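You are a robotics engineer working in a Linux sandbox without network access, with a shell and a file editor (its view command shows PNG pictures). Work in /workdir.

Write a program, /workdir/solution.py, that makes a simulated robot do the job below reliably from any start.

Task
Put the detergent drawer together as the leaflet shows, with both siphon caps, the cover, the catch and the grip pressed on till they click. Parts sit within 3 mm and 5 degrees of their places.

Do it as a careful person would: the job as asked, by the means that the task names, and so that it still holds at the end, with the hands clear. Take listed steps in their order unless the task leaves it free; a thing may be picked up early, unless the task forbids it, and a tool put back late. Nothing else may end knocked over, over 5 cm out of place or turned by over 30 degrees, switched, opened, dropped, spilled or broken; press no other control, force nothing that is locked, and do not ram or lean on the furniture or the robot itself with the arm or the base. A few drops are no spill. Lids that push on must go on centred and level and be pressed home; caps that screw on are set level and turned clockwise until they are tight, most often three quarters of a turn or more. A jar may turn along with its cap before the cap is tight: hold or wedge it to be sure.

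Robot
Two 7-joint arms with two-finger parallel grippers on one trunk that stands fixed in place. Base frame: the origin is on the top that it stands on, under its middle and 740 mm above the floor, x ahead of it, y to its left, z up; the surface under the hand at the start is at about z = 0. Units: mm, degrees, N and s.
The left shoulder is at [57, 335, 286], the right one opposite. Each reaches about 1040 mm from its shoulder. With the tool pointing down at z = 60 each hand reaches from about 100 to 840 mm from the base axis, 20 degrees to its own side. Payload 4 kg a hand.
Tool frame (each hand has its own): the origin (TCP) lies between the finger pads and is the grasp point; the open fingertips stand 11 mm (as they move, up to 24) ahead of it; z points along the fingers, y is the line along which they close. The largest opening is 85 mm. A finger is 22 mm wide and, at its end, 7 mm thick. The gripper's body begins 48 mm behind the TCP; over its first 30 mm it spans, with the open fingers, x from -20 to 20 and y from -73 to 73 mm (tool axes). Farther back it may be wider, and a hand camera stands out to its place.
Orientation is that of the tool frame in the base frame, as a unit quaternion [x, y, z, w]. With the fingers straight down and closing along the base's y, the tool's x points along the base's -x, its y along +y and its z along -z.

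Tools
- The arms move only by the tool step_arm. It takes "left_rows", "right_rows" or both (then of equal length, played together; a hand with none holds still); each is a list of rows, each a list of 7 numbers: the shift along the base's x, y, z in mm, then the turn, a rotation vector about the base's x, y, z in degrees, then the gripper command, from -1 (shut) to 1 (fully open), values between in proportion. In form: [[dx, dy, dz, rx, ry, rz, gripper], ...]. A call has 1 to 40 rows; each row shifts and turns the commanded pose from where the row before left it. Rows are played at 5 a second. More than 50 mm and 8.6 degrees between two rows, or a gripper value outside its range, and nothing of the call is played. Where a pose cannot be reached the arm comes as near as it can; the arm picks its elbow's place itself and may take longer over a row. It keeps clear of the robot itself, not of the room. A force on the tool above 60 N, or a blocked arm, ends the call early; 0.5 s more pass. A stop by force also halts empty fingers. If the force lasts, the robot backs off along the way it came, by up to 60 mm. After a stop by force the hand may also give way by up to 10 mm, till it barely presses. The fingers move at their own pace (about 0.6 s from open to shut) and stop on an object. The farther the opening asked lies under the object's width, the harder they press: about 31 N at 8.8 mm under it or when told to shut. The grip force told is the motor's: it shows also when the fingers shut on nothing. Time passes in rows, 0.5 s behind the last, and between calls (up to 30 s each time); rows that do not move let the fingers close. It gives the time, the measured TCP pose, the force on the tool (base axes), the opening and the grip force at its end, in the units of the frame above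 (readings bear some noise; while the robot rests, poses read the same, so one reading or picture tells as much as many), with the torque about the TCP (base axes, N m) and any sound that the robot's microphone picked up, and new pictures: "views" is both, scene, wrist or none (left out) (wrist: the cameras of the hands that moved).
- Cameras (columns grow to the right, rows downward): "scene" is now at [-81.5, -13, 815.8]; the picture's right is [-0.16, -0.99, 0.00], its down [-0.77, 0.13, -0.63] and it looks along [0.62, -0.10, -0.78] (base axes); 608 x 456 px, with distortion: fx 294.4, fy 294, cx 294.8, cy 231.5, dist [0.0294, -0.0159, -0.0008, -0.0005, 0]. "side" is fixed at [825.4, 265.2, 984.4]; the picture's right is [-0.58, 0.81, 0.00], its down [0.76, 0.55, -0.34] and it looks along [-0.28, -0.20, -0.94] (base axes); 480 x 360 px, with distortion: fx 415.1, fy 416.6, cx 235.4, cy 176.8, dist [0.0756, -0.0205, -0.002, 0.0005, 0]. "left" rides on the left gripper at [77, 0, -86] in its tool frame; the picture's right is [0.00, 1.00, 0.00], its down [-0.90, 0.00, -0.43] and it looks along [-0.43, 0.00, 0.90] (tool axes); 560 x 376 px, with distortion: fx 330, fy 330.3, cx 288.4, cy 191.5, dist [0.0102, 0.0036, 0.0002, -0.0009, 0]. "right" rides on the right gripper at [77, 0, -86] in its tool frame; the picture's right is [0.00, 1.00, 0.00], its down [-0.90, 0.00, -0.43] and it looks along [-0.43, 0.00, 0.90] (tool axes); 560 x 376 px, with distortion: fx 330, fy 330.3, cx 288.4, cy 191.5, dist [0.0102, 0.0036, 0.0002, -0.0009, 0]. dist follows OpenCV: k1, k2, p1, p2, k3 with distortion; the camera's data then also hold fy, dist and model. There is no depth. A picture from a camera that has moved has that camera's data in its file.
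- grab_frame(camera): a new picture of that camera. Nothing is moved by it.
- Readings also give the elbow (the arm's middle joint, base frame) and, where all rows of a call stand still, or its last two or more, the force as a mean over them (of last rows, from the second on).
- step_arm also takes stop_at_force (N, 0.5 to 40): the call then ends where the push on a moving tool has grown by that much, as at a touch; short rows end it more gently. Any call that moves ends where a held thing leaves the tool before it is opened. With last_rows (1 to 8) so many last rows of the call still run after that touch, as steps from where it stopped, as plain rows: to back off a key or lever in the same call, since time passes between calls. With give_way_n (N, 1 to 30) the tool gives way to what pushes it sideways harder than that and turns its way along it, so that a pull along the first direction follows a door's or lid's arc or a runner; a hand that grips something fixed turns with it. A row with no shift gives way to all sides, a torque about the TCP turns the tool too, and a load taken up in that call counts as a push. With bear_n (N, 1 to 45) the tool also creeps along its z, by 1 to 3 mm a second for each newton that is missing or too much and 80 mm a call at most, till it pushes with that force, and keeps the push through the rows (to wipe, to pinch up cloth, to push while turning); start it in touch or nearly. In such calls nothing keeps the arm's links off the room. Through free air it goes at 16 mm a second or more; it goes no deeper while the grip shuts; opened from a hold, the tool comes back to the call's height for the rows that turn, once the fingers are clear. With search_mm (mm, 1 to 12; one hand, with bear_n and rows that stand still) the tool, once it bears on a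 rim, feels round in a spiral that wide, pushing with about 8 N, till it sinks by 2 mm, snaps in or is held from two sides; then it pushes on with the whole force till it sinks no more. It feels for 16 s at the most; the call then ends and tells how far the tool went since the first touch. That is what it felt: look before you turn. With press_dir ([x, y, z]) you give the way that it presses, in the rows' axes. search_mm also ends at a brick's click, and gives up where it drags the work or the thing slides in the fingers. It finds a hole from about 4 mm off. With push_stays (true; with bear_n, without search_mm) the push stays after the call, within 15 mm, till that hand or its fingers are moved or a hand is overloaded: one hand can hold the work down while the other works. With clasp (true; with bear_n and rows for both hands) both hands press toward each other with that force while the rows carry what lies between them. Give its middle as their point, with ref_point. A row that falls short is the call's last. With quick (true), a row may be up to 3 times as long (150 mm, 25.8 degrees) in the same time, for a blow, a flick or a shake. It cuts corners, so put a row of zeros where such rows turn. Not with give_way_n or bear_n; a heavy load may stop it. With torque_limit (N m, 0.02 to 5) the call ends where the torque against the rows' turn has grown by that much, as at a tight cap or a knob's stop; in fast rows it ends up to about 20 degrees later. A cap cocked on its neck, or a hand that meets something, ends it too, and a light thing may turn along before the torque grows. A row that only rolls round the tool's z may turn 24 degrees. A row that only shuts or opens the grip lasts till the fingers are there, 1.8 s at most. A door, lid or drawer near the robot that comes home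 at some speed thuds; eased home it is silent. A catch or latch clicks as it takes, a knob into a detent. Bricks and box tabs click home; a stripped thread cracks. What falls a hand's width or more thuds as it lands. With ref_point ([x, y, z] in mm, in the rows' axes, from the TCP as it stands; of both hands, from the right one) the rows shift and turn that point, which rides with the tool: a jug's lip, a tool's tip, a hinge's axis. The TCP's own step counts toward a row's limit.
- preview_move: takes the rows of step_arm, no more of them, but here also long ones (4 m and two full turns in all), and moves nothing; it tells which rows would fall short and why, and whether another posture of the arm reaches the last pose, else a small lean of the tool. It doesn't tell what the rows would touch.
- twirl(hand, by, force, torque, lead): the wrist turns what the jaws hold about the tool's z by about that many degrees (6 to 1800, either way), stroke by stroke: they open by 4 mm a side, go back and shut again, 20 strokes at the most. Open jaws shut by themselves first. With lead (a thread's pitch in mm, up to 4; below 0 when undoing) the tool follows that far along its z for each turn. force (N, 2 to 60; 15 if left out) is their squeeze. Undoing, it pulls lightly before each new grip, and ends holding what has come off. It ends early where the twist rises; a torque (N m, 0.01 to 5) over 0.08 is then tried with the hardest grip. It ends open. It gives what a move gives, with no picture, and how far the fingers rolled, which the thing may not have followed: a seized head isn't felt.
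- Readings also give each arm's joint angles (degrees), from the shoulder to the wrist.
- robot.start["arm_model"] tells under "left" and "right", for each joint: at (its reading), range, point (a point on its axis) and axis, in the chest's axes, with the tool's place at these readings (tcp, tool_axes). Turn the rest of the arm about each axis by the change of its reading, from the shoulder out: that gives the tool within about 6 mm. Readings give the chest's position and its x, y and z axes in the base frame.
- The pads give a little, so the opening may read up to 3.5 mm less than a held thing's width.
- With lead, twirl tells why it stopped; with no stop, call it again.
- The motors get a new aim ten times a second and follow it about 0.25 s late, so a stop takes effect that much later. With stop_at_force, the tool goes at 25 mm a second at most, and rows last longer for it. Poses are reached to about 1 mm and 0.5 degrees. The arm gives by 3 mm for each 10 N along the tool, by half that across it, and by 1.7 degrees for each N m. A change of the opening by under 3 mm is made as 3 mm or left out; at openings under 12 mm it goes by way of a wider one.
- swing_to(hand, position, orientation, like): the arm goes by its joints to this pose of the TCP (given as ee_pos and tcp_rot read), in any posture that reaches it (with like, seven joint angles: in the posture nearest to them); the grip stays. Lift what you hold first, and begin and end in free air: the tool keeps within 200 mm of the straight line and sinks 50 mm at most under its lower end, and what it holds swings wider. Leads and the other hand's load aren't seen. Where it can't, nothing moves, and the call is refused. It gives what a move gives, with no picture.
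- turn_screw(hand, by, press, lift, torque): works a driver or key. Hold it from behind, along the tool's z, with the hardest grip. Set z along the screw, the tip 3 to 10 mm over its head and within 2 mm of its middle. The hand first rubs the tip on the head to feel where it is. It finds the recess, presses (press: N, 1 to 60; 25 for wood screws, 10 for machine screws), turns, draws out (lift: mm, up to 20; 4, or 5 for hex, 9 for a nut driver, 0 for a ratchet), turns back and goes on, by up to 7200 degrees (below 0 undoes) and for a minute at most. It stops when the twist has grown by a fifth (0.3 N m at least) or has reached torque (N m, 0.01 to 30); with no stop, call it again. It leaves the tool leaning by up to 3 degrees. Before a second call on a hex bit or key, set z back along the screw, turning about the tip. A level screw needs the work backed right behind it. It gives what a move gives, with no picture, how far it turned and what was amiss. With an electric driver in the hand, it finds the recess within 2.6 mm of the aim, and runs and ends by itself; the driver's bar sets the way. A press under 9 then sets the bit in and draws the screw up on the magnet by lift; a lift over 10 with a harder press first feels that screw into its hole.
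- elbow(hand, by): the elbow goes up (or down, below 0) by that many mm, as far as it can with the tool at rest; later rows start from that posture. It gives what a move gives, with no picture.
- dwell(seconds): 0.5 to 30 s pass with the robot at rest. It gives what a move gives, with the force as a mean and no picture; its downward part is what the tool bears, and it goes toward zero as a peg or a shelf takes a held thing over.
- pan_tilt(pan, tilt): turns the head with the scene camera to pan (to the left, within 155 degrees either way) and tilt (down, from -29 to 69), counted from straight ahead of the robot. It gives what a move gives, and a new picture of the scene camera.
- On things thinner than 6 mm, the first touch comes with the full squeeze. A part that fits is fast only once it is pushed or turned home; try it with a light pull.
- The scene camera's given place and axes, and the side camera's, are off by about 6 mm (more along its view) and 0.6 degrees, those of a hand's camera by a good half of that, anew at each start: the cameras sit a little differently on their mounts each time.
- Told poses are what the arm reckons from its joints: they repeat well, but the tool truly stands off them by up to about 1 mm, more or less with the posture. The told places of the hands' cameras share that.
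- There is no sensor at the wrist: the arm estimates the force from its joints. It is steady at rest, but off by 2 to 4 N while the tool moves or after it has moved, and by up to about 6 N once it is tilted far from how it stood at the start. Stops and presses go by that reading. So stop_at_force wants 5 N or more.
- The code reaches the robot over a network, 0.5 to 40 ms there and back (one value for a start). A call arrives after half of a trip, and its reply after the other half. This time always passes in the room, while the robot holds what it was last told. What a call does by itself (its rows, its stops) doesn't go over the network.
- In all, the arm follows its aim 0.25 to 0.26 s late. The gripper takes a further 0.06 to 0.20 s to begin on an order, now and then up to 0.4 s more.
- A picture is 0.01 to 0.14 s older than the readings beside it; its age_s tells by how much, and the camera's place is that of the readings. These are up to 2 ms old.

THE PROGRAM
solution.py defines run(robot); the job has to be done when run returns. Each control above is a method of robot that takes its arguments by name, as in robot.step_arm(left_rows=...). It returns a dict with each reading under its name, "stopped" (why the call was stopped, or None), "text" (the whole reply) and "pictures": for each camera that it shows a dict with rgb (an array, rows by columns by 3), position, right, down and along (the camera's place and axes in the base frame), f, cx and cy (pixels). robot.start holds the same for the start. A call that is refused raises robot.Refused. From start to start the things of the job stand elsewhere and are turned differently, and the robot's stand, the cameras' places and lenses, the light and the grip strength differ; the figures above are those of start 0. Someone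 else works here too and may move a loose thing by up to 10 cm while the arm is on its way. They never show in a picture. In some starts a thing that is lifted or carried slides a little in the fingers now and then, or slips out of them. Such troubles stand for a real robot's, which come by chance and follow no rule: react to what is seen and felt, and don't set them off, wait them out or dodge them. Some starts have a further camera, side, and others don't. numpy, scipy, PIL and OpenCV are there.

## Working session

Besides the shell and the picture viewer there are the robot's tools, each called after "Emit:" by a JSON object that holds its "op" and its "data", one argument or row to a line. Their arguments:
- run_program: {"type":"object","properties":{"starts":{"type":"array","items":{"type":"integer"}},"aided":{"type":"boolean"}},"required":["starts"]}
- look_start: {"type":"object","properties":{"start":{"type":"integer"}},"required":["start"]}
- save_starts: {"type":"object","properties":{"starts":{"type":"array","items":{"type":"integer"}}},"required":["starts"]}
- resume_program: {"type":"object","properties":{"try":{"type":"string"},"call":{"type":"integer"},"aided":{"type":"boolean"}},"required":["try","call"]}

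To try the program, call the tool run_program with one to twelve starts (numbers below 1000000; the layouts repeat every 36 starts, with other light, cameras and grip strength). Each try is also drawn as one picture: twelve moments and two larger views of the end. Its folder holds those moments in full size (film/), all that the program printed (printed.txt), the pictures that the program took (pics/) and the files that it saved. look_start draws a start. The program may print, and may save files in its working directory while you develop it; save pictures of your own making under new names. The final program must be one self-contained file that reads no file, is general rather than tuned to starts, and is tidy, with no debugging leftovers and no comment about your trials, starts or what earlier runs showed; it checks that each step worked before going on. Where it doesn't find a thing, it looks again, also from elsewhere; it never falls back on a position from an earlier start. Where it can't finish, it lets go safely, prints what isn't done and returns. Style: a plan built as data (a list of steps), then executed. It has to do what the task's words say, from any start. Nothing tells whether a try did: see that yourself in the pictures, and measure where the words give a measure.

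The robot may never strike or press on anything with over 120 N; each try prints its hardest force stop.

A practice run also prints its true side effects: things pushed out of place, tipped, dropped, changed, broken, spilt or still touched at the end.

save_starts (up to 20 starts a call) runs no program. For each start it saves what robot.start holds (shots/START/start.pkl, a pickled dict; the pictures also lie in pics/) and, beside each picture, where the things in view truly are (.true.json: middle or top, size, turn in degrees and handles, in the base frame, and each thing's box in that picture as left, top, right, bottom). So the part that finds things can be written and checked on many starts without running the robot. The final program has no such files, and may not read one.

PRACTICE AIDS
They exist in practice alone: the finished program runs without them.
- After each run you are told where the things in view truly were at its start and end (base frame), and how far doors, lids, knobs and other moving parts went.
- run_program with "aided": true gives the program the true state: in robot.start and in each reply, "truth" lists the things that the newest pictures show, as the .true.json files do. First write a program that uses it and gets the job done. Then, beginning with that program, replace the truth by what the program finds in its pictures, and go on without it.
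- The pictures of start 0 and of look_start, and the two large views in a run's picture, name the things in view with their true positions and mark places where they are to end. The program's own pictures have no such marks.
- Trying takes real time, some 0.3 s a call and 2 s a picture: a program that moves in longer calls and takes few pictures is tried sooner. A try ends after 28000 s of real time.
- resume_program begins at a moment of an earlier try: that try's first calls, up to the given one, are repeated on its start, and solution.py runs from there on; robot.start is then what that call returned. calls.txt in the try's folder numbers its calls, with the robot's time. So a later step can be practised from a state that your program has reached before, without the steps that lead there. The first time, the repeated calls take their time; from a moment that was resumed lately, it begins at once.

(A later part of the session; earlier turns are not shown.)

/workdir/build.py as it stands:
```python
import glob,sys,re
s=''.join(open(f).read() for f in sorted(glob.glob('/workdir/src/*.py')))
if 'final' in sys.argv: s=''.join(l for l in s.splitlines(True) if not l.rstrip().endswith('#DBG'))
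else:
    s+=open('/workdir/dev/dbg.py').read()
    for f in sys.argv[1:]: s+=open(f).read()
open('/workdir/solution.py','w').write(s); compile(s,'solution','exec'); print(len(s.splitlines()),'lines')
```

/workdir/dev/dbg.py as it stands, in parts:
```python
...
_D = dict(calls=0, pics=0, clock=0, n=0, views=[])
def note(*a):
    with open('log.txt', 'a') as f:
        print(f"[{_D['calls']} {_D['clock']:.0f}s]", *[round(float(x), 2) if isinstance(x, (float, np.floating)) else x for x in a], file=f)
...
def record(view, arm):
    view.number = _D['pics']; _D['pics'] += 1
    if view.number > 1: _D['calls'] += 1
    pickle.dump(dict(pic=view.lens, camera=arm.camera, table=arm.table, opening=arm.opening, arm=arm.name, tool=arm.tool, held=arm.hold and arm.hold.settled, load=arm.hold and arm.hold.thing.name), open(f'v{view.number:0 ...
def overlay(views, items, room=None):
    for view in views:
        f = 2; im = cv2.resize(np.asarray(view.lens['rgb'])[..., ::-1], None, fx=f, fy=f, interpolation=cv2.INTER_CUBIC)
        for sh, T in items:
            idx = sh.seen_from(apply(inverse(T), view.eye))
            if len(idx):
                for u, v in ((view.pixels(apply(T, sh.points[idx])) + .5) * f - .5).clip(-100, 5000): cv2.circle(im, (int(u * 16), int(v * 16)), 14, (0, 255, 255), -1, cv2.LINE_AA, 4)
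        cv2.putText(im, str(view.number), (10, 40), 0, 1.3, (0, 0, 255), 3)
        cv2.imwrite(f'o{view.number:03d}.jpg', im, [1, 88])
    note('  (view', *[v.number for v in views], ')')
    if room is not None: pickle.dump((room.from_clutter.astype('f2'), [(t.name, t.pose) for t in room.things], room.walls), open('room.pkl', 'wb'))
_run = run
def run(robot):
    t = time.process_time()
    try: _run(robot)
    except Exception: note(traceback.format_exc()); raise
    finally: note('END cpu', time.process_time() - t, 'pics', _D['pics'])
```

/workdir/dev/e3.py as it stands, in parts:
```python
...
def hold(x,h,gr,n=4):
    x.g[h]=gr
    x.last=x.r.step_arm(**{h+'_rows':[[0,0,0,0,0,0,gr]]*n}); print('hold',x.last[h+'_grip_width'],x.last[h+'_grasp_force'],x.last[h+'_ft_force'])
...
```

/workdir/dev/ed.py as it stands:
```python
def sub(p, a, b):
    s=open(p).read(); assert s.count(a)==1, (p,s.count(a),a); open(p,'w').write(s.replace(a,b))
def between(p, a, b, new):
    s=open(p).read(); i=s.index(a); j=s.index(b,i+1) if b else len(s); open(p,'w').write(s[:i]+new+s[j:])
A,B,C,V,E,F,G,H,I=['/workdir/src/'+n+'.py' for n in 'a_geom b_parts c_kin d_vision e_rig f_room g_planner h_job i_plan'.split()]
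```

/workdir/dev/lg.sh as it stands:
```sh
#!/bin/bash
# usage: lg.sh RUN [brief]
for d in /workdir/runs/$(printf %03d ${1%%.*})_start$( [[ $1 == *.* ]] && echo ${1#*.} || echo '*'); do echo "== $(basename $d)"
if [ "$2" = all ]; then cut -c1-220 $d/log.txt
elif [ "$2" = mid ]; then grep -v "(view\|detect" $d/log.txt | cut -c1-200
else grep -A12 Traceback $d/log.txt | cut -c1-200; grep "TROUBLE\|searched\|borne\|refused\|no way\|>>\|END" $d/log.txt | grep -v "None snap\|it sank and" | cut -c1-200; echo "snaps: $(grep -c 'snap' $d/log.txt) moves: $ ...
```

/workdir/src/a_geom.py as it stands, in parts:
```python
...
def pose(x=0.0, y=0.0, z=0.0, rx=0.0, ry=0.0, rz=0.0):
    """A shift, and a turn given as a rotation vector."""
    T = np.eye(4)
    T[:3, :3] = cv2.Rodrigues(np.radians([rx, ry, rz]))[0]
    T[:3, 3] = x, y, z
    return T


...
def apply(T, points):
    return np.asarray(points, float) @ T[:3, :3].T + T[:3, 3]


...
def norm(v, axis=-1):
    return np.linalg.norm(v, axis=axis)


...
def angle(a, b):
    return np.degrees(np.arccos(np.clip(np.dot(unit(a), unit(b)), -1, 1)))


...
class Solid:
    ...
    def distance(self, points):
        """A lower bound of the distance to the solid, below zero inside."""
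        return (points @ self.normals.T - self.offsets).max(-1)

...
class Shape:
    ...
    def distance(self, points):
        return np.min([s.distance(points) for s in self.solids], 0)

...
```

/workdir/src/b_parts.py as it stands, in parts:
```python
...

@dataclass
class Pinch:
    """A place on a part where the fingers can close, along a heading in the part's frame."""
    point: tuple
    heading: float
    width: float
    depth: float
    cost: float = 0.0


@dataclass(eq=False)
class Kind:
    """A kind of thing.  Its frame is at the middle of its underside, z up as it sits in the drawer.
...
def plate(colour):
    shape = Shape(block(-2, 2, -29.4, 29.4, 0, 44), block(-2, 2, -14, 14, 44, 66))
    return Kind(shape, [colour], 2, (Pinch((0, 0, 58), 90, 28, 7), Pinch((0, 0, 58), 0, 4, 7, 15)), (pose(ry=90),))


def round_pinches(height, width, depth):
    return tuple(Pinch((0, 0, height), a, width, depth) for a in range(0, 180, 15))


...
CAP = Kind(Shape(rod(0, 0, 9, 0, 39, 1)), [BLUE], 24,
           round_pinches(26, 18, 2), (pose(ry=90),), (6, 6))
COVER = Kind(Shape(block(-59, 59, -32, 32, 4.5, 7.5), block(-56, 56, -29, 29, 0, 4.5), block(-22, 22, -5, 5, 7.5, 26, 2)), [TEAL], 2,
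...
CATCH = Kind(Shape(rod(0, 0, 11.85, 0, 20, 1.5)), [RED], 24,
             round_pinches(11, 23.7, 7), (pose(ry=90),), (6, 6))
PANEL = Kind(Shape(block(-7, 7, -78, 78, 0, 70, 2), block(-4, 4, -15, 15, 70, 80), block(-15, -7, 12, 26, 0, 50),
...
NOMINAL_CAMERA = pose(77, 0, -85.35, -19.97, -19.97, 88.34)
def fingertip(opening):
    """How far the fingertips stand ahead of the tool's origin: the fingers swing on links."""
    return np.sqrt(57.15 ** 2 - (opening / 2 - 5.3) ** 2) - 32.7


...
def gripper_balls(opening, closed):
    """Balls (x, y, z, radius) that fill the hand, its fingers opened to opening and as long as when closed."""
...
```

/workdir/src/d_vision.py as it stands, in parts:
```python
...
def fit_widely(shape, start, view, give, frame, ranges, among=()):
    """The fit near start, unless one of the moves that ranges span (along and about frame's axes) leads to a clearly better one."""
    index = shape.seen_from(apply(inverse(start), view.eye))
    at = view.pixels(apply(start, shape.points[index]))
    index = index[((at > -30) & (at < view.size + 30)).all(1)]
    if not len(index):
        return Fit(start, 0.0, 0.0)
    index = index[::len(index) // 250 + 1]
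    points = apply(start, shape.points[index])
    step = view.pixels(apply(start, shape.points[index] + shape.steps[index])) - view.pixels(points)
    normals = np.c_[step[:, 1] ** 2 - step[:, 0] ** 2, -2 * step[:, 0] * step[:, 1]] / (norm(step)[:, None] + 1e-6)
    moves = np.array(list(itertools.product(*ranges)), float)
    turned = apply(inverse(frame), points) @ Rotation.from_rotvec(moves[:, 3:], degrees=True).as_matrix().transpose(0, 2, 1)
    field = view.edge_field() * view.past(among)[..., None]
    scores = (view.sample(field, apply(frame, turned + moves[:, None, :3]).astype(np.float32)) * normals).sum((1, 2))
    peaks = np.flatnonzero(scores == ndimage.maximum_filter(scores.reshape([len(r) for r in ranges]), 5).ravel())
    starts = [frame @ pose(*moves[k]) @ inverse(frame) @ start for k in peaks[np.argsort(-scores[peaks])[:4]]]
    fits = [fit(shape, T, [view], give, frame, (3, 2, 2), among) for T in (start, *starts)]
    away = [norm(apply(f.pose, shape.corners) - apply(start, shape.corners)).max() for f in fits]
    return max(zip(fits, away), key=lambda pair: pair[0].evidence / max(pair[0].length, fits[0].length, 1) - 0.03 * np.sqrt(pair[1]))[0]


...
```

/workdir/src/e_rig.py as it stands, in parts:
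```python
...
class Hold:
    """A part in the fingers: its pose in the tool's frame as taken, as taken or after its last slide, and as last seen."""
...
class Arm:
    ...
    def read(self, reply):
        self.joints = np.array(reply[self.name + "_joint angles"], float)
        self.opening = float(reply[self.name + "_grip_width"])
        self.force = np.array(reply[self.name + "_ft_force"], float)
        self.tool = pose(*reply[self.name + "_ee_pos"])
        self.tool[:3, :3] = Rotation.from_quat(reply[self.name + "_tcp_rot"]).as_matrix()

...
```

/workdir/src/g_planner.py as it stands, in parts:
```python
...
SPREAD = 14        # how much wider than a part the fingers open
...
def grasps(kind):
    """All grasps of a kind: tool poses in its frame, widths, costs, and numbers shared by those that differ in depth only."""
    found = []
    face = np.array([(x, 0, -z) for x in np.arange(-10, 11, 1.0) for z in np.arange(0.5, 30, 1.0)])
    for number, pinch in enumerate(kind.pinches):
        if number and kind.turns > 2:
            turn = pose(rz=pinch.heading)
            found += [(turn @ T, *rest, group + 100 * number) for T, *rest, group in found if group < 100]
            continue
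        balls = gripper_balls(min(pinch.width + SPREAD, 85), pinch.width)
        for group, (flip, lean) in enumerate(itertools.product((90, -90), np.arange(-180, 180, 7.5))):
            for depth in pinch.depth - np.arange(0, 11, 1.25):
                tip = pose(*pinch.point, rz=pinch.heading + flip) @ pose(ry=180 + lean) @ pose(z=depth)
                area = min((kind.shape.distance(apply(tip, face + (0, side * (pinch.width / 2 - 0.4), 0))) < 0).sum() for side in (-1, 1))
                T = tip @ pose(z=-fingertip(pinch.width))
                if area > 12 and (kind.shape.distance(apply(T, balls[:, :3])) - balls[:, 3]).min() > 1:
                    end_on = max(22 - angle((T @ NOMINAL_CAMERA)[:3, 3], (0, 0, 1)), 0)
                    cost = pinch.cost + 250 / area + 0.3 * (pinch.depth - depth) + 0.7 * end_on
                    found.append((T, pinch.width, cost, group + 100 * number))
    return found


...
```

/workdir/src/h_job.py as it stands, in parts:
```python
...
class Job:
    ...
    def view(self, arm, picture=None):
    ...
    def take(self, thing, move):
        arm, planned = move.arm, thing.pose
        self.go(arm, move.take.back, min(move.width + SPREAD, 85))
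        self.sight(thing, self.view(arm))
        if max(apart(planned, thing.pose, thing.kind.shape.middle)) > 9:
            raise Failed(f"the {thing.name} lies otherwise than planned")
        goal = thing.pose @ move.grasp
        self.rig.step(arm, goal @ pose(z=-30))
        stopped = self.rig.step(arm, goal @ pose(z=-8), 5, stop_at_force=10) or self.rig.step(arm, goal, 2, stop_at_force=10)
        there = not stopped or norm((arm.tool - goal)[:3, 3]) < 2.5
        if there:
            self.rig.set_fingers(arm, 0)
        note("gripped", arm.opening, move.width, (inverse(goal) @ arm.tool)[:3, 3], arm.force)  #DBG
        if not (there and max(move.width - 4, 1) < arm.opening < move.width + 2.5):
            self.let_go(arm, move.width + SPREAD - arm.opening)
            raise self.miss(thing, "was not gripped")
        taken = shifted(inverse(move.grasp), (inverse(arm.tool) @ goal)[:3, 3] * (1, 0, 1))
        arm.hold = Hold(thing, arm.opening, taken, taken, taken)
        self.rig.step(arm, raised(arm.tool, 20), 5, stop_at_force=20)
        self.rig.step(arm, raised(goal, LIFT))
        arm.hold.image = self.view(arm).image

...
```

View /workdir/pics/a.png

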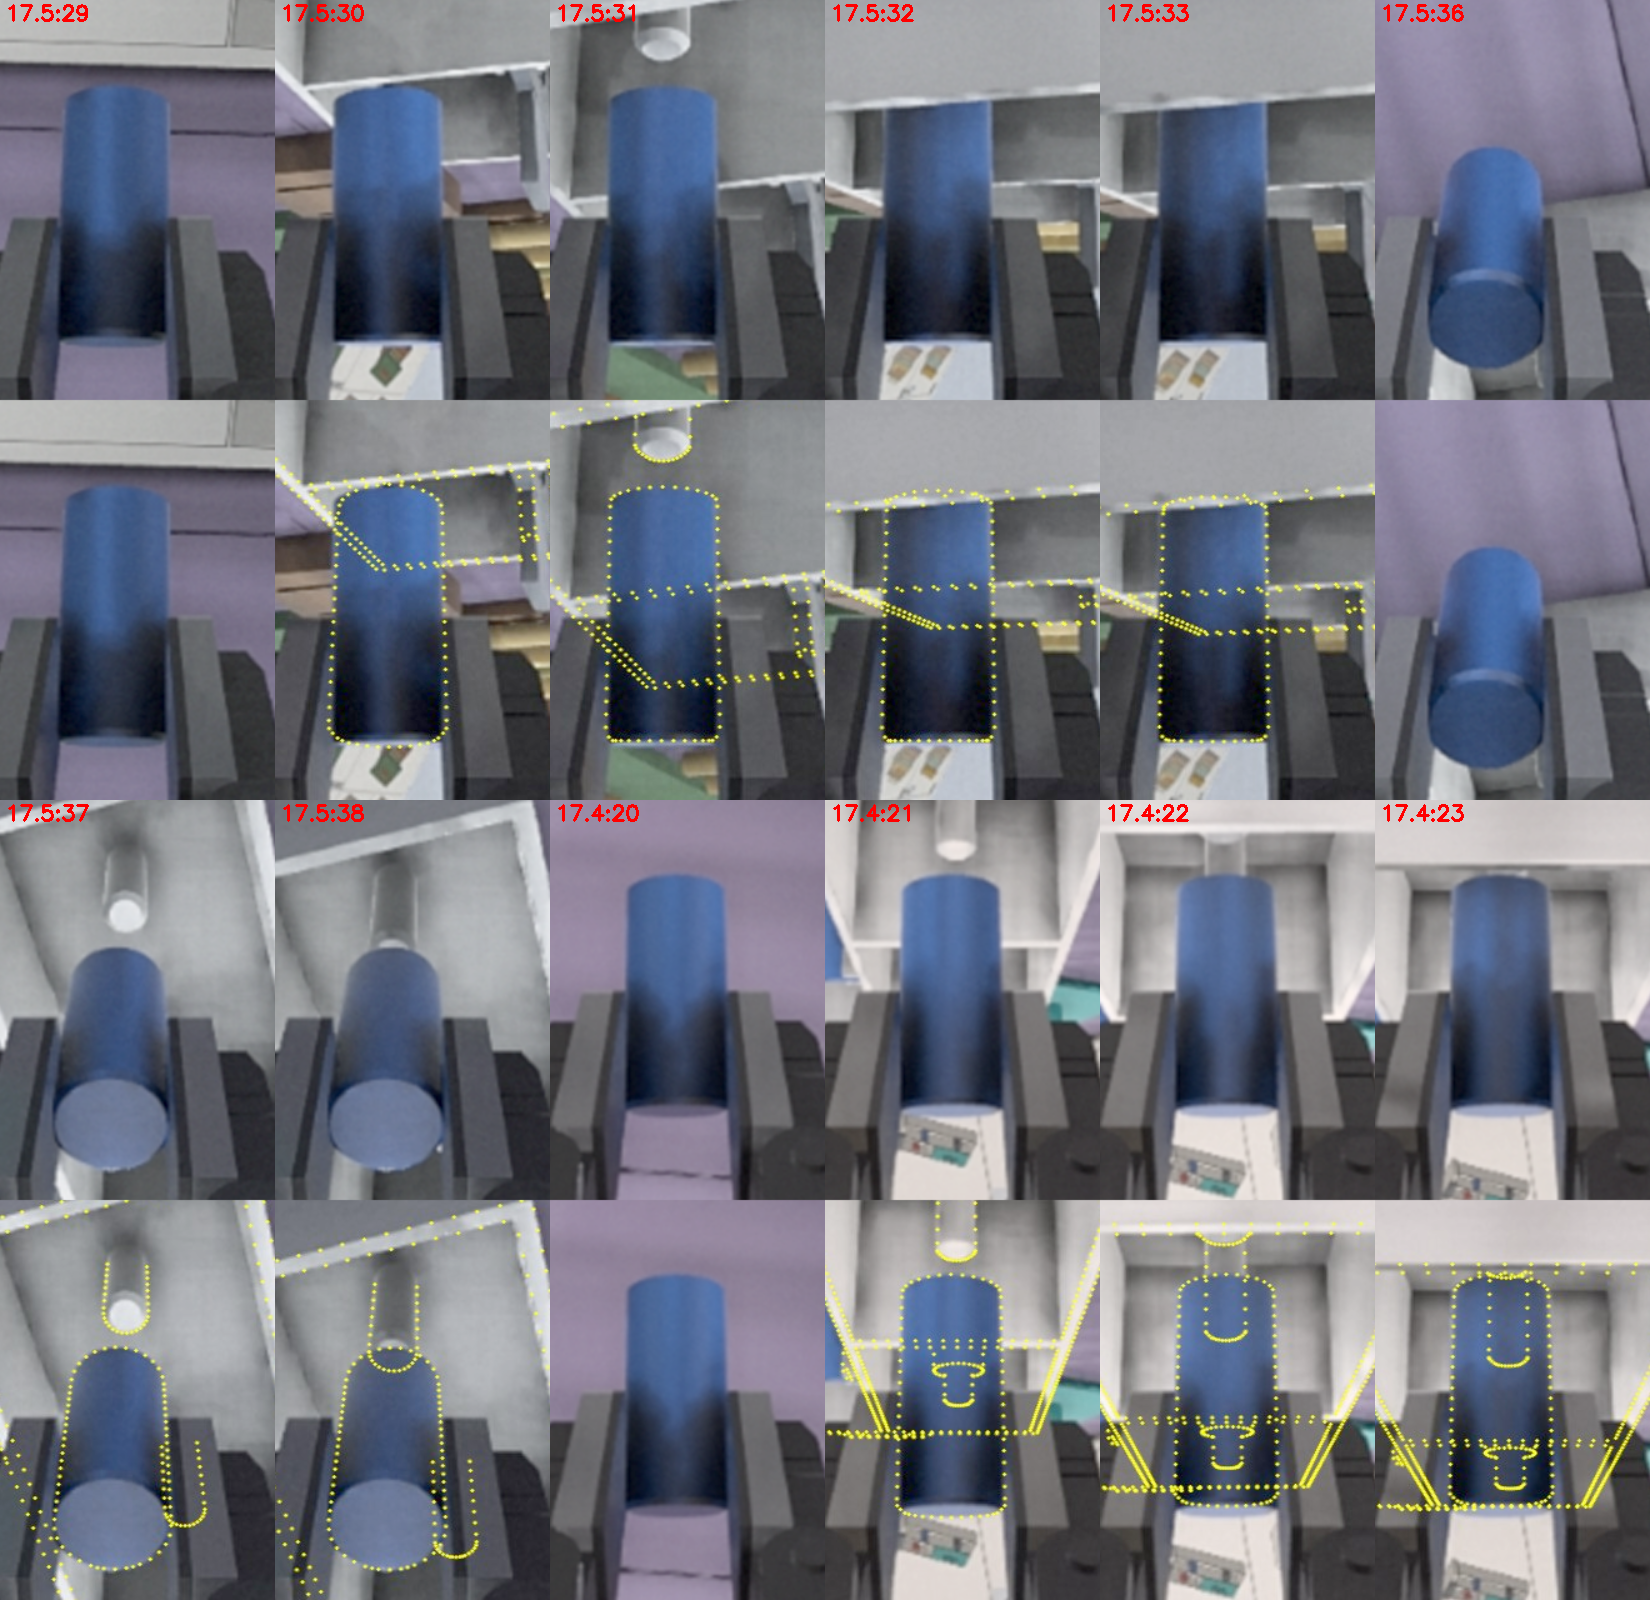

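```bash
cd /workdir && cat > dev/e1.py <<'EOF'
exec(open('/workdir/dev/ed.py').read())
between(B,'@dataclass\nclass Pinch','@dataclass(eq=False)\nclass Kind','''@dataclass
class Pinch:
    """A place on a part where the fingers can close along an axis, reaching depth beyond it; so many copies stand round z."""
    point: tuple
    axis: str
    width: float
    depth: float
    cost: float = 0.0
    copies: int = 1


''')
between(B,'def round_pinches','BODY = ','')
s=open(B).read()
s=s.replace('Pinch((0, 0, 58), 90,','Pinch((0, 0, 58), "y",').replace('Pinch((0, 0, 58), 0,','Pinch((0, 0, 58), "x",')
s=s.replace('round_pinches(26, 18, 2)','(Pinch((0, 0, 26), "x", 18, 2, copies=12), Pinch((0, 0, 19.5), "z", 39, 7, 25))')
s=s.replace('round_pinches(11, 23.7, 7)','(Pinch((0, 0, 11), "x", 23.7, 7, copies=12), Pinch((0, 0, 10), "z", 20, 9, 25))')
import re
s=re.sub(r'(Pinch\(\([^)]*\)), 90,',r'\1, "y",',s); s=re.sub(r'(Pinch\(\([^)]*\)), 0,',r'\1, "x",',s)
open(B,'w').write(s)
between(G,'    for number, pinch in enumerate(kind.pinches):','    return found','''    for number, pinch in enumerate(kind.pinches):
        balls = gripper_balls(min(pinch.width + SPREAD, 85), pinch.width)
        place = pose(*pinch.point) @ {"x": pose(rz=90), "y": pose(), "z": pose(rx=90)}[pinch.axis]
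        for group, (flip, lean) in enumerate(itertools.product((0, 180), np.arange(-180, 180, 7.5))):
            for depth in pinch.depth - np.arange(0, 11, 1.25):
                tip = place @ pose(rz=flip) @ pose(ry=180 + lean) @ pose(z=depth)
                area = min((kind.shape.distance(apply(tip, face + (0, side * (pinch.width / 2 - 0.4), 0))) < 0).sum() for side in (-1, 1))
                T = tip @ pose(z=-fingertip(pinch.width))
                if area > 12 and (kind.shape.distance(apply(T, balls[:, :3])) - balls[:, 3]).min() > 1:
                    end_on = max(22 - angle((T @ NOMINAL_CAMERA)[:3, 3], (0, 0, 1)), 0)
                    cost = pinch.cost + 250 / area + 0.3 * (pinch.depth - depth) + 0.7 * end_on
                    found += [(pose(rz=180 * k / pinch.copies) @ T, pinch.width, cost, group + 100 * k + 10000 * number)
                              for k in range(pinch.copies)]
''')
sub(H,'''        arm.hold = Hold(thing, arm.opening, taken, taken, taken)
''','''        arm.hold = Hold(thing, arm.opening, taken, taken, taken)
        self.view(arm)  #DBG
''')
sub(V,'0.03 * np.sqrt(pair[1])','0.06 * np.sqrt(pair[1])')
D='/workdir/dev/dbg.py'
sub(D,"held=arm.hold and arm.hold.settled,","truth=_D.get('truth'), taken=arm.hold and arm.hold.taken, held=arm.hold and arm.hold.settled,")
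sub(D,"def overlay(views","""    if arm.hold and _D.get('truth'):
        th = arm.hold.thing; c = apply(arm.tool @ arm.hold.taken, th.kind.shape.middle)
        t = min(_D['truth'], key=lambda t: norm(np.subtract(t.get('centre', (9e3, 0, 0)), c)))
        note('   TRUE', view.number, t['name'], 'tool', (np.array(t['centre']) - c) @ arm.tool[:3, :3], 'world', np.array(t['centre']) - c, 'tilt', t['tilt'], round(angle((arm.tool @ arm.hold.taken)[:3, 2], (0, 0, 1))), 'down', -arm.tool[2, :3])
class Spy:
    def __init__(self, robot): self._r = robot
    def __getattr__(self, n): return getattr(self._r, n)
    def grab_frame(self, **k):
        r = self._r.grab_frame(**k); t = r.get('truth'); _D['truth'] = t['things'] if isinstance(t, dict) else t; return r
def overlay(views""")
sub(D,"try: _run(robot)","try: _run(Spy(robot))")
EOF
python dev/e1.py && grep -n "Pinch(" src/b_parts.py && python dev/t15.py 17.0
```

```text
69:    return Kind(shape, [colour], 2, (Pinch((0, 0, 58), "y", 28, 7), Pinch((0, 0, 58), "x", 4, 7, 15)), (pose(ry=90),))
76:           (Pinch((0, 0, 26), "x", 18, 2, copies=12), Pinch((0, 0, 19.5), "z", 39, 7, 25)), (pose(ry=90),), (6, 6))
78:             (Pinch((0, 0, 18), "y", 10, 7), Pinch((0, 0, 18), "x", 44, 7, 12)))
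80:             (Pinch((0, 0, 11), "x", 23.7, 7, copies=12), Pinch((0, 0, 10), "z", 20, 9, 25)), (pose(ry=90),), (6, 6))
83:             (Pinch((0, 0, 66), "x", 14, 9), Pinch((0, 0, 75), "y", 30, 3.5, 20), Pinch((-11, 0, 42), "y", 52, 4, 10)),
86:            (Pinch((0, 0, 9), "x", 20, 6), Pinch((0, 0, 9), "y", 80, 6, 30)), (pose(ry=90),), (4.5, 15.5))
powder comb left True legs 1 3 zmax 184.0 ends [746.   6. 154.] [488. 178. 154.] len 322.0 dq 79.0 0.7 0.3
liquid flap left True legs 1 2 zmax 154.0 ends [699.  -4. 154.] [474.  66. 154.] len 236.0 dq 81.0 1.1 0.1
first siphon cap right False legs 1 2 zmax 102.0 ends [847. -28. 102.] [640. 100. 102.] len 244.0 dq 40.0 3.5 0.6
first siphon cap left False legs 1 2 zmax 115.0 ends [650. 121. 103.] [655. 118. 115.] len 14.0 dq 171.0 3.5 0.6
first siphon cap left True legs 2 1 zmax 123.0 ends [650. 100. 123.] [553. 192. 118.] len 133.0 dq 32.0 0.3 0.1
second siphon cap left True legs 2 4 zmax 143.0 ends [664. 216. 100.] [544. 120. 116.] len 177.0 dq 81.0 3.9 0.2
softener cover left True legs 3 3 zmax 131.0 ends [ 623. -133.  109.] [550. 166. 131.] len 309.0 dq 66.0 1.3 0.3
release catch left True legs 2 2 zmax 120.0 ends [ 345. -136.  102.] [534.  45. 120.] len 262.0 dq 98.0 1.6 0.2
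front panel left True legs 2 2 zmax 161.0 ends [270.  81. 155.] [494. -26. 161.] len 248.0 dq 88.0 2.6 0.1
grip left True legs 3 1 zmax 151.0 ends [371.  71. 101.] [494. -26. 151.] len 164.0 dq 73.0 0.8 0.1
```

```bash
cd /workdir && python build.py
```

```text
1661 lines
```

Emit:
{"op": "run_program", "data": {
  "starts": [6,7,8,9,10,11,12,13,14,15,16,17],
  "aided": true
}}

```text
start 6: the program ran to its end; ended at 923 s after 590 calls; force stops 0; side effects: none; picture: runs/018_start6/film.png
truly, at the start (base frame, mm): detergent drawer body middle [501.0, 164.0, 26.0], turned 46.0 degrees; liquid flap middle [720.0, 25.0, 38.0], turned 175.0 degrees; powder comb middle [770.0, 20.0, 38.0], turned 175.0 degrees; drawer front panel middle [232.0, 159.0, 40.0], turned 88.0 degrees; siphon cap middle [748.0, -157.0, 9.0], turned -95.0 degrees; siphon cap middle [664.0, -93.0, 9.0], turned -73.0 degrees; softener cover middle [530.0, -57.0, 13.0], turned -155.0 degrees; release catch middle [278.0, -5.0, 10.0], turned -27.0 degrees; drawer grip middle [312.0, 61.0, 8.0], turned 86.0 degrees; detergent drawer leaflet middle [417.0, -275.0, 133.0], turned 167.0 degrees; slotted drying stand middle [745.0, 23.0, 9.0], turned 175.0 degrees
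truly, at the end (base frame, mm): detergent drawer body middle [503.0, 163.0, 26.0], turned 46.0 degrees; liquid flap middle [554.0, 170.0, 37.0], turned -134.0 degrees; powder comb middle [473.0, 87.0, 37.0], turned -134.0 degrees; drawer front panel middle [232.0, 159.0, 40.0], turned 88.0 degrees; siphon cap middle [455.0, 159.0, 24.0], turned -134.0 degrees; siphon cap middle [416.0, 119.0, 24.0], turned -134.0 degrees; softener cover middle [435.0, 139.0, 58.0], turned -134.0 degrees; release catch middle [519.0, 225.0, 51.0], turned 35.0 degrees; drawer grip middle [312.0, 61.0, 8.0], turned 86.0 degrees
Stopped, as the release catch is nowhere to be seen.  Not fitted: release catch, front panel, grip.

start 7: the program ran to its end; ended at 747 s after 419 calls; force stops 0; side effects: none; picture: runs/018_start7/film.png
truly, at the start (base frame, mm): detergent drawer body middle [578.0, 123.0, 26.0], turned 95.0 degrees; liquid flap middle [715.0, 37.0, 38.0], turned -170.0 degrees; powder comb middle [764.0, 45.0, 38.0], turned -170.0 degrees; drawer front panel middle [276.0, 56.0, 40.0], turned 10.0 degrees; siphon cap middle [530.0, -59.0, 9.0], turned 111.0 degrees; siphon cap middle [821.0, -70.0, 9.0], turned 22.0 degrees; softener cover middle [629.0, -85.0, 13.0], turned 177.0 degrees; release catch middle [731.0, -128.0, 10.0], turned -32.0 degrees; drawer grip middle [406.0, -43.0, 8.0], turned 128.0 degrees; detergent drawer leaflet middle [523.0, -334.0, 133.0], turned 172.0 degrees; slotted drying stand middle [739.0, 41.0, 9.0], turned -170.0 degrees
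truly, at the end (base frame, mm): detergent drawer body middle [584.0, 121.0, 26.0], turned 95.0 degrees; liquid flap middle [612.0, 164.0, 37.0], turned -85.0 degrees; powder comb middle [622.0, 49.0, 37.0], turned -85.0 degrees; drawer front panel middle [276.0, 56.0, 40.0], turned 10.0 degrees; siphon cap middle [561.0, 26.0, 24.0], turned 20.0 degrees; siphon cap middle [556.0, 82.0, 24.0], turned 66.0 degrees; softener cover middle [558.0, 54.0, 58.0], turned -85.0 degrees; release catch middle [548.0, 174.0, 51.0], turned 11.0 degrees; drawer grip middle [406.0, -43.0, 8.0], turned 128.0 degrees
Stopped, as the release catch is nowhere to be seen.  Not fitted: release catch, front panel, grip.

start 8: the program ran to its end; ended at 612 s after 342 calls; force stops 0; side effects: none; picture: runs/018_start8/film.png
truly, at the start (base frame, mm): detergent drawer body middle [510.0, 131.0, 26.0], turned 167.0 degrees; liquid flap middle [697.0, 92.0, 38.0], turned -171.0 degrees; powder comb middle [746.0, 100.0, 38.0], turned -171.0 degrees; drawer front panel middle [245.0, 184.0, 40.0], turned -122.0 degrees; siphon cap middle [814.0, 10.0, 9.0], turned 82.0 degrees; siphon cap middle [550.0, -62.0, 9.0], turned -180.0 degrees; softener cover middle [238.0, -84.0, 13.0], turned -15.0 degrees; release catch middle [604.0, -45.0, 10.0], turned -10.0 degrees; drawer grip middle [429.0, -35.0, 8.0], turned 114.0 degrees; detergent drawer leaflet middle [519.0, -293.0, 133.0], turned -172.0 degrees
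truly, at the end (base frame, mm): detergent drawer body middle [509.0, 129.0, 26.0], turned 167.0 degrees; liquid flap middle [476.0, 169.0, 37.0], turned 167.0 degrees; powder comb middle [588.0, 143.0, 37.0], turned 167.0 degrees; drawer front panel middle [385.0, 158.0, 41.0], turned 167.0 degrees; siphon cap middle [537.0, 90.0, 24.0], turned -79.0 degrees; siphon cap middle [592.0, 77.0, 24.0], turned 95.0 degrees; softener cover middle [564.0, 83.0, 58.0], turned -13.0 degrees; release catch middle [448.0, 111.0, 50.0], turned 157.0 degrees; drawer grip middle [381.0, 159.0, 79.0], turned 167.0 degrees

start 9: the program ran to its end; ended at 1064 s after 618 calls; force stops 0; side effects: none; picture: runs/018_start9/film.png
truly, at the start (base frame, mm): detergent drawer body middle [224.0, 527.0, 26.0], turned 180.0 degrees; liquid flap middle [524.0, 583.0, 38.0], turned -153.0 degrees; powder comb middle [569.0, 605.0, 38.0], turned -153.0 degrees; drawer front panel middle [294.0, 219.0, 40.0], turned 177.0 degrees; siphon cap middle [530.0, 456.0, 9.0], turned -178.0 degrees; siphon cap middle [646.0, 437.0, 9.0], turned -145.0 degrees; softener cover middle [441.0, 398.0, 13.0], turned 135.0 degrees; release catch middle [446.0, 620.0, 10.0], turned 104.0 degrees; drawer grip middle [367.0, 324.0, 8.0], turned 48.0 degrees; detergent drawer leaflet middle [522.0, 161.0, 133.0], turned -136.0 degrees; slotted drying stand middle [547.0, 594.0, 9.0], turned -153.0 degrees; medium bamboo cane middle [611.0, 683.0, 17.0], turned -135.0 degrees; thick bamboo cane middle [642.0, 714.0, 19.0], turned -135.0 degrees; thin bamboo cane middle [674.0, 745.0, 16.0], turned -135.0 degrees; cane rest middle [689.0, 760.0, 7.0], turned -135.0 degrees
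truly, at the end (base frame, mm): detergent drawer body middle [228.0, 530.0, 26.0], turned 180.0 degrees; liquid flap middle [187.0, 561.0, 37.0], turned 180.0 degrees; powder comb middle [302.0, 561.0, 37.0], turned 180.0 degrees; drawer front panel middle [294.0, 219.0, 40.0], turned 177.0 degrees; siphon cap middle [320.0, 498.0, 24.0], turned 0.0 degrees; siphon cap middle [264.0, 498.0, 24.0], turned -151.0 degrees; softener cover middle [292.0, 498.0, 58.0], turned 180.0 degrees; release catch middle [172.0, 498.0, 51.0], turned 180.0 degrees; drawer grip middle [367.0, 324.0, 8.0], turned 48.0 degrees
Stopped, as the release catch is nowhere to be seen.  Not fitted: release catch, front panel, grip.

start 10: the program ran to its end; ended at 649 s after 363 calls; force stops 0; side effects: none; picture: runs/018_start10/film.png
truly, at the start (base frame, mm): detergent drawer body middle [432.0, 160.0, 26.0], turned 11.0 degrees; liquid flap middle [660.0, 11.0, 38.0], turned -161.0 degrees; powder comb middle [708.0, 27.0, 38.0], turned -161.0 degrees; drawer front panel middle [258.0, -20.0, 40.0], turned 9.0 degrees; siphon cap middle [537.0, -48.0, 9.0], turned -174.0 degrees; siphon cap middle [534.0, 32.0, 9.0], turned 103.0 degrees; softener cover middle [419.0, -21.0, 13.0], turned -164.0 degrees; release catch middle [602.0, 207.0, 10.0], turned -4.0 degrees; drawer grip middle [130.0, 17.0, 8.0], turned 35.0 degrees; detergent drawer leaflet middle [471.0, -293.0, 133.0], turned -176.0 degrees; slotted drying stand middle [684.0, 19.0, 9.0], turned -161.0 degrees
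truly, at the end (base frame, mm): detergent drawer body middle [432.0, 159.0, 26.0], turned 11.0 degrees; liquid flap middle [478.0, 136.0, 37.0], turned -169.0 degrees; powder comb middle [365.0, 114.0, 37.0], turned -169.0 degrees; drawer front panel middle [558.0, 184.0, 41.0], turned 11.0 degrees; siphon cap middle [336.0, 173.0, 24.0], turned 118.0 degrees; siphon cap middle [391.0, 183.0, 24.0], turned -168.0 degrees; softener cover middle [363.0, 178.0, 58.0], turned -169.0 degrees; release catch middle [481.0, 201.0, 50.0], turned 7.0 degrees; drawer grip middle [562.0, 185.0, 79.0], turned 11.0 degrees

start 11: the program ran to its end; ended at 719 s after 400 calls; force stops 0; side effects: none; picture: runs/018_start11/film.png
truly, at the start (base frame, mm): detergent drawer body middle [417.0, 113.0, 26.0], turned 101.0 degrees; liquid flap middle [689.0, 63.0, 38.0], turned 163.0 degrees; powder comb middle [737.0, 48.0, 38.0], turned 163.0 degrees; drawer front panel middle [223.0, 225.0, 40.0], turned -140.0 degrees; siphon cap middle [304.0, -118.0, 9.0], turned 18.0 degrees; siphon cap middle [501.0, -92.0, 9.0], turned -87.0 degrees; softener cover middle [577.0, 97.0, 13.0], turned -80.0 degrees; release catch middle [452.0, -96.0, 10.0], turned -146.0 degrees; drawer grip middle [218.0, -62.0, 8.0], turned 78.0 degrees; detergent drawer leaflet middle [441.0, -290.0, 133.0], turned 170.0 degrees; slotted drying stand middle [713.0, 55.0, 9.0], turned 163.0 degrees
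truly, at the end (base frame, mm): detergent drawer body middle [419.0, 110.0, 26.0], turned 102.0 degrees; liquid flap middle [442.0, 157.0, 37.0], turned 102.0 degrees; powder comb middle [465.0, 43.0, 37.0], turned 102.0 degrees; drawer front panel middle [392.0, 234.0, 41.0], turned 102.0 degrees; siphon cap middle [396.0, 68.0, 24.0], turned -78.0 degrees; siphon cap middle [408.0, 13.0, 24.0], turned -99.0 degrees; softener cover middle [402.0, 40.0, 58.0], turned -78.0 degrees; release catch middle [377.0, 158.0, 50.0], turned -44.0 degrees; drawer grip middle [391.0, 238.0, 79.0], turned 102.0 degrees

start 12: the program ran to its end; ended at 689 s after 384 calls; force stops 0; side effects: none; picture: runs/018_start12/film.png
truly, at the start (base frame, mm): detergent drawer body middle [562.0, 118.0, 26.0], turned 1.0 degrees; liquid flap middle [762.0, -33.0, 38.0], turned 165.0 degrees; powder comb middle [810.0, -46.0, 38.0], turned 165.0 degrees; drawer front panel middle [305.0, 21.0, 40.0], turned 179.0 degrees; siphon cap middle [696.0, -14.0, 9.0], turned 116.0 degrees; siphon cap middle [525.0, -146.0, 9.0], turned 23.0 degrees; softener cover middle [562.0, -46.0, 13.0], turned -174.0 degrees; release catch middle [392.0, -104.0, 10.0], turned 147.0 degrees; drawer grip middle [308.0, -142.0, 8.0], turned 122.0 degrees; detergent drawer leaflet middle [632.0, -321.0, 133.0], turned -172.0 degrees
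truly, at the end (base frame, mm): detergent drawer body middle [566.0, 122.0, 26.0], turned 1.0 degrees; liquid flap middle [607.0, 91.0, 37.0], turned -179.0 degrees; powder comb middle [492.0, 89.0, 37.0], turned -179.0 degrees; drawer front panel middle [693.0, 125.0, 41.0], turned 1.0 degrees; siphon cap middle [473.0, 151.0, 24.0], turned -177.0 degrees; siphon cap middle [529.0, 153.0, 24.0], turned -156.0 degrees; softener cover middle [501.0, 152.0, 58.0], turned -179.0 degrees; release catch middle [621.0, 155.0, 50.0], turned 147.0 degrees; drawer grip middle [697.0, 125.0, 79.0], turned -179.0 degrees

start 13: the program ran to its end; ended at 659 s after 344 calls; force stops 0; side effects: none; picture: runs/018_start13/film.png
truly, at the start (base frame, mm): detergent drawer body middle [430.0, 133.0, 26.0], turned -18.0 degrees; liquid flap middle [696.0, -53.0, 38.0], turned 154.0 degrees; powder comb middle [741.0, -75.0, 38.0], turned 154.0 degrees; drawer front panel middle [399.0, 3.0, 40.0], turned 91.0 degrees; siphon cap middle [722.0, 60.0, 9.0], turned -112.0 degrees; siphon cap middle [701.0, -161.0, 9.0], turned 61.0 degrees; softener cover middle [556.0, -117.0, 13.0], turned -13.0 degrees; release catch middle [546.0, -6.0, 10.0], turned 74.0 degrees; drawer grip middle [219.0, -126.0, 8.0], turned -100.0 degrees; detergent drawer leaflet middle [539.0, -318.0, 133.0], turned -176.0 degrees
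truly, at the end (base frame, mm): detergent drawer body middle [432.0, 135.0, 26.0], turned -18.0 degrees; liquid flap middle [461.0, 92.0, 37.0], turned 162.0 degrees; powder comb middle [352.0, 129.0, 37.0], turned 162.0 degrees; drawer front panel middle [553.0, 95.0, 41.0], turned -18.0 degrees; siphon cap middle [354.0, 193.0, 24.0], turned -18.0 degrees; siphon cap middle [407.0, 176.0, 24.0], turned -42.0 degrees; softener cover middle [381.0, 185.0, 58.0], turned -18.0 degrees; release catch middle [495.0, 147.0, 50.0], turned 53.0 degrees; drawer grip middle [558.0, 94.0, 79.0], turned -18.0 degrees

start 14: the program ran to its end; ended at 140 s after 62 calls; force stops 0; side effects: none; picture: runs/018_start14/film.png
truly, at the start (base frame, mm): detergent drawer body middle [491.0, 163.0, 26.0], turned -102.0 degrees; liquid flap middle [703.0, 34.0, 38.0], turned -163.0 degrees; powder comb middle [751.0, 49.0, 38.0], turned -163.0 degrees; drawer front panel middle [251.0, 104.0, 40.0], turned -51.0 degrees; siphon cap middle [538.0, -22.0, 9.0], turned -126.0 degrees; siphon cap middle [791.0, -52.0, 9.0], turned 16.0 degrees; softener cover middle [625.0, -139.0, 13.0], turned 30.0 degrees; release catch middle [405.0, -160.0, 10.0], turned -65.0 degrees; drawer grip middle [464.0, -106.0, 8.0], turned -89.0 degrees; detergent drawer leaflet middle [483.0, -340.0, 133.0], turned 173.0 degrees; slotted drying stand middle [727.0, 42.0, 9.0], turned -163.0 degrees
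truly, at the end (base frame, mm): detergent drawer body middle [491.0, 163.0, 26.0], turned -102.0 degrees; liquid flap middle [703.0, 34.0, 38.0], turned -163.0 degrees; powder comb middle [751.0, 49.0, 38.0], turned -163.0 degrees; drawer front panel middle [251.0, 104.0, 40.0], turned -51.0 degrees; siphon cap middle [538.0, -22.0, 9.0], turned -126.0 degrees; siphon cap middle [791.0, -52.0, 9.0], turned 16.0 degrees; softener cover middle [625.0, -139.0, 13.0], turned 30.0 degrees; release catch middle [405.0, -160.0, 10.0], turned -65.0 degrees; drawer grip middle [464.0, -106.0, 8.0], turned -89.0 degrees
Stopped, as not found: leaflet.  Not fitted: powder comb, liquid flap, first siphon cap, second siphon cap, softener cover, release catch, front panel, grip.

start 15: the program ran to its end; ended at 726 s after 423 calls; force stops 0; side effects: none; picture: runs/018_start15/film.png
truly, at the start (base frame, mm): detergent drawer body middle [344.0, 114.0, 26.0], turned 17.0 degrees; liquid flap middle [639.0, -16.0, 38.0], turned 171.0 degrees; powder comb middle [688.0, -24.0, 38.0], turned 171.0 degrees; drawer front panel middle [156.0, -72.0, 40.0], turned 171.0 degrees; siphon cap middle [271.0, -88.0, 9.0], turned -128.0 degrees; siphon cap middle [616.0, -100.0, 9.0], turned -4.0 degrees; softener cover middle [506.0, -90.0, 13.0], turned 147.0 degrees; release catch middle [223.0, -28.0, 10.0], turned -76.0 degrees; drawer grip middle [149.0, 120.0, 8.0], turned 107.0 degrees; detergent drawer leaflet middle [445.0, -324.0, 133.0], turned -174.0 degrees
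truly, at the end (base frame, mm): detergent drawer body middle [342.0, 113.0, 26.0], turned 18.0 degrees; liquid flap middle [390.0, 95.0, 37.0], turned -162.0 degrees; powder comb middle [280.0, 61.0, 37.0], turned -162.0 degrees; drawer front panel middle [463.0, 151.0, 41.0], turned 18.0 degrees; siphon cap middle [298.0, 132.0, 24.0], turned -168.0 degrees; siphon cap middle [244.0, 115.0, 24.0], turned 39.0 degrees; softener cover middle [271.0, 124.0, 58.0], turned -163.0 degrees; release catch middle [385.0, 160.0, 50.0], turned -14.0 degrees; drawer grip middle [468.0, 152.0, 79.0], turned 17.0 degrees

start 16: the program ran to its end; ended at 1290 s after 697 calls; force stops 0; side effects: none; picture: runs/018_start16/film.png
truly, at the start (base frame, mm): detergent drawer body middle [224.0, 409.0, 26.0], turned 115.0 degrees; liquid flap middle [425.0, 503.0, 38.0], turned -145.0 degrees; powder comb middle [466.0, 532.0, 38.0], turned -145.0 degrees; drawer front panel middle [189.0, 117.0, 40.0], turned -49.0 degrees; siphon cap middle [329.0, 143.0, 9.0], turned 168.0 degrees; siphon cap middle [622.0, 318.0, 9.0], turned -84.0 degrees; softener cover middle [480.0, 268.0, 13.0], turned 4.0 degrees; release catch middle [396.0, 87.0, 10.0], turned 151.0 degrees; drawer grip middle [264.0, -28.0, 8.0], turned -98.0 degrees; detergent drawer leaflet middle [578.0, 21.0, 133.0], turned -132.0 degrees; slotted drying stand middle [446.0, 518.0, 9.0], turned -145.0 degrees; medium bamboo cane middle [611.0, 541.0, 17.0], turned -135.0 degrees; thick bamboo cane middle [643.0, 572.0, 19.0], turned -135.0 degrees; thin bamboo cane middle [674.0, 603.0, 16.0], turned -135.0 degrees; cane rest middle [689.0, 619.0, 7.0], turned -135.0 degrees
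truly, at the end (base frame, mm): detergent drawer body middle [225.0, 417.0, 26.0], turned 117.0 degrees; liquid flap middle [235.0, 468.0, 37.0], turned -63.0 degrees; powder comb middle [286.0, 364.0, 37.0], turned 117.0 degrees; drawer front panel middle [167.0, 530.0, 41.0], turned 117.0 degrees; siphon cap middle [213.0, 370.0, 24.0], turned -99.0 degrees; siphon cap middle [238.0, 320.0, 24.0], turned 10.0 degrees; softener cover middle [226.0, 345.0, 58.0], turned 117.0 degrees; release catch middle [172.0, 452.0, 50.0], turned 165.0 degrees; drawer grip middle [165.0, 534.0, 79.0], turned 116.0 degrees

start 17: the program ran to its end; ended at 826 s after 467 calls; force stops 0; side effects: none; picture: runs/018_start17/film.png
truly, at the start (base frame, mm): detergent drawer body middle [208.0, 417.0, 26.0], turned -51.0 degrees; liquid flap middle [399.0, 421.0, 38.0], turned -123.0 degrees; powder comb middle [426.0, 463.0, 38.0], turned -123.0 degrees; drawer front panel middle [130.0, 205.0, 40.0], turned -44.0 degrees; siphon cap middle [343.0, 114.0, 9.0], turned 154.0 degrees; siphon cap middle [263.0, 235.0, 9.0], turned 86.0 degrees; softener cover middle [373.0, 279.0, 13.0], turned 91.0 degrees; release catch middle [60.0, 48.0, 10.0], turned -43.0 degrees; drawer grip middle [261.0, 111.0, 8.0], turned 133.0 degrees; slotted drying stand middle [413.0, 442.0, 9.0], turned -123.0 degrees; detergent drawer leaflet middle [560.0, 85.0, 133.0], turned -144.0 degrees; medium bamboo cane middle [541.0, 541.0, 17.0], turned -135.0 degrees; thick bamboo cane middle [572.0, 572.0, 19.0], turned -135.0 degrees; thin bamboo cane middle [603.0, 603.0, 16.0], turned -135.0 degrees; cane rest middle [619.0, 619.0, 7.0], turned -135.0 degrees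; thin bamboo cane middle [634.0, 634.0, 16.0], turned -135.0 degrees
truly, at the end (base frame, mm): detergent drawer body middle [209.0, 416.0, 26.0], turned -51.0 degrees; liquid flap middle [211.0, 364.0, 37.0], turned 129.0 degrees; powder comb middle [139.0, 454.0, 37.0], turned -51.0 degrees; drawer front panel middle [130.0, 205.0, 40.0], turned -44.0 degrees; siphon cap middle [343.0, 114.0, 9.0], turned 154.0 degrees; siphon cap middle [167.0, 395.0, 13.0], turned 62.0 degrees; softener cover middle [373.0, 279.0, 13.0], turned 91.0 degrees; release catch middle [60.0, 48.0, 10.0], turned -43.0 degrees; drawer grip middle [261.0, 111.0, 8.0], turned 133.0 degrees
Stopped, as the first siphon cap is nowhere to be seen.  Not fitted: first siphon cap, second siphon cap, softener cover, release catch, front panel, grip.
```

```bash
cd /workdir; dev/lg.sh 18 | grep -v "nowhere\|changed by as much" | cut -c1-150
```

```text
== 018_start10
[88 195s] TROUBLE the first siphon cap is not where it was
[359 638s] searched [-2.7  -1.3   0.11] [ 0.2 -2.2 -1.3] 5
[363 649s] END cpu 140.09 pics 68
snaps: 5 moves: 11
== 018_start11
[25 80s] TROUBLE the powder comb is not where it was
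[30 84s] TROUBLE the powder comb is not where it was
[322 582s] searched [-0.01 -0.48 -0.23] [ 1.1 -0.7 10.1] 3
[400 718s] END cpu 141.95 pics 77
snaps: 5 moves: 13
== 018_start12
[155 294s] TROUBLE the second siphon cap is not where it was
[176 327s]   >> swing_to stopped (left hand): the held thing left the tool; the commanded pose is now the measured one None
[176 327s] TROUBLE the second siphon cap has left the fingers
[306 551s] searched [2.97 0.91 0.49] [-1.1  5.1  6.4] 3
[384 689s] END cpu 144.0 pics 73
snaps: 5 moves: 11
== 018_start13
[278 547s] searched [ 0.47 -0.15 -0.94] [1.5 0.8 7. ] 3
[344 659s] END cpu 134.5 pics 67
snaps: 5 moves: 9
== 018_start14
[62 140s] END cpu 53.5 pics 20
snaps: 0 moves: 0
== 018_start15
[118 244s]   >> step_arm stopped in row 3 (left hand): the held thing left the tool; the commanded pose is now the measured one None
[118 244s] TROUBLE the first siphon cap has left the fingers
[423 726s] END cpu 151.09 pics 79
snaps: 5 moves: 13
== 018_start16
[214 426s] TROUBLE the second siphon cap is not where it was
[306 566s] TROUBLE the body is not where it was
[566 1047s] TROUBLE the body is not where it was
[607 1125s] searched [ 0.22  0.36 -1.42] [-3.4 -0.1  8.6] 3
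[646 1208s] searched [-2.98  4.48 -2.17] [ 1.  -1.4  2.8] 4
[665 1237s] TROUBLE the grip was not gripped
[697 1290s] END cpu 217.47 pics 143
snaps: 5 moves: 14
== 018_start17
[122 264s] TROUBLE the first siphon cap was not gripped
[194 374s]   >> swing_to stopped (left hand): the held thing left the tool; the commanded pose is now the measured one None
[194 374s] TROUBLE the first siphon cap has left the fingers
[467 826s] END cpu 136.95 pics 126
snaps: 0 moves: 6
== 018_start6
[298 528s] TROUBLE the release catch is not home
[590 923s] END cpu 152.89 pics 152
snaps: 3 moves: 8
== 018_start7
[301 573s] TROUBLE the release catch is not home
[317 599s] no way [ 156.6  -22.    35.9  113.7   33.9   98.9 -123.6] [ 46.56  10.75   0.    88.38  25.53  76.01 -81.8 ]
[318 606s]   >> swing_to stopped (right hand): the arm was blocked (forearm on something outside); the commanded pose is now the measured one None
[318 606s] TROUBLE the right arm did not get there
[321 609s]   >> swing_to stopped (right hand): the arm was blocked; the commanded pose is now the measured one None
[321 609s] TROUBLE the right arm did not get there
[324 612s]   >> swing_to stopped (right hand): the arm was blocked (forearm on something outside); the commanded pose is now the measured one None
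[324 612s] TROUBLE the right arm did not get there
[327 615s]   >> swing_to stopped (right hand): the arm was blocked (forearm on something outside); the commanded pose is now the measured one None
[327 615s] TROUBLE the right arm did not get there
[330 619s]   >> swing_to stopped (right hand): the arm was blocked; the commanded pose is now the measured one None
[330 619s] TROUBLE the right arm did not get there
[419 747s] END cpu 142.76 pics 90
snaps: 3 moves: 8
== 018_start8
[342 612s] END cpu 134.92 pics 67
snaps: 5 moves: 9
== 018_start9
[289 536s] searched [ 0.14  0.3  -0.51] [0.3 0.7 2.8] 3
[303 559s] TROUBLE the release catch is not home
[618 1064s] END cpu 161.79 pics 152
snaps: 3 moves: 8
```

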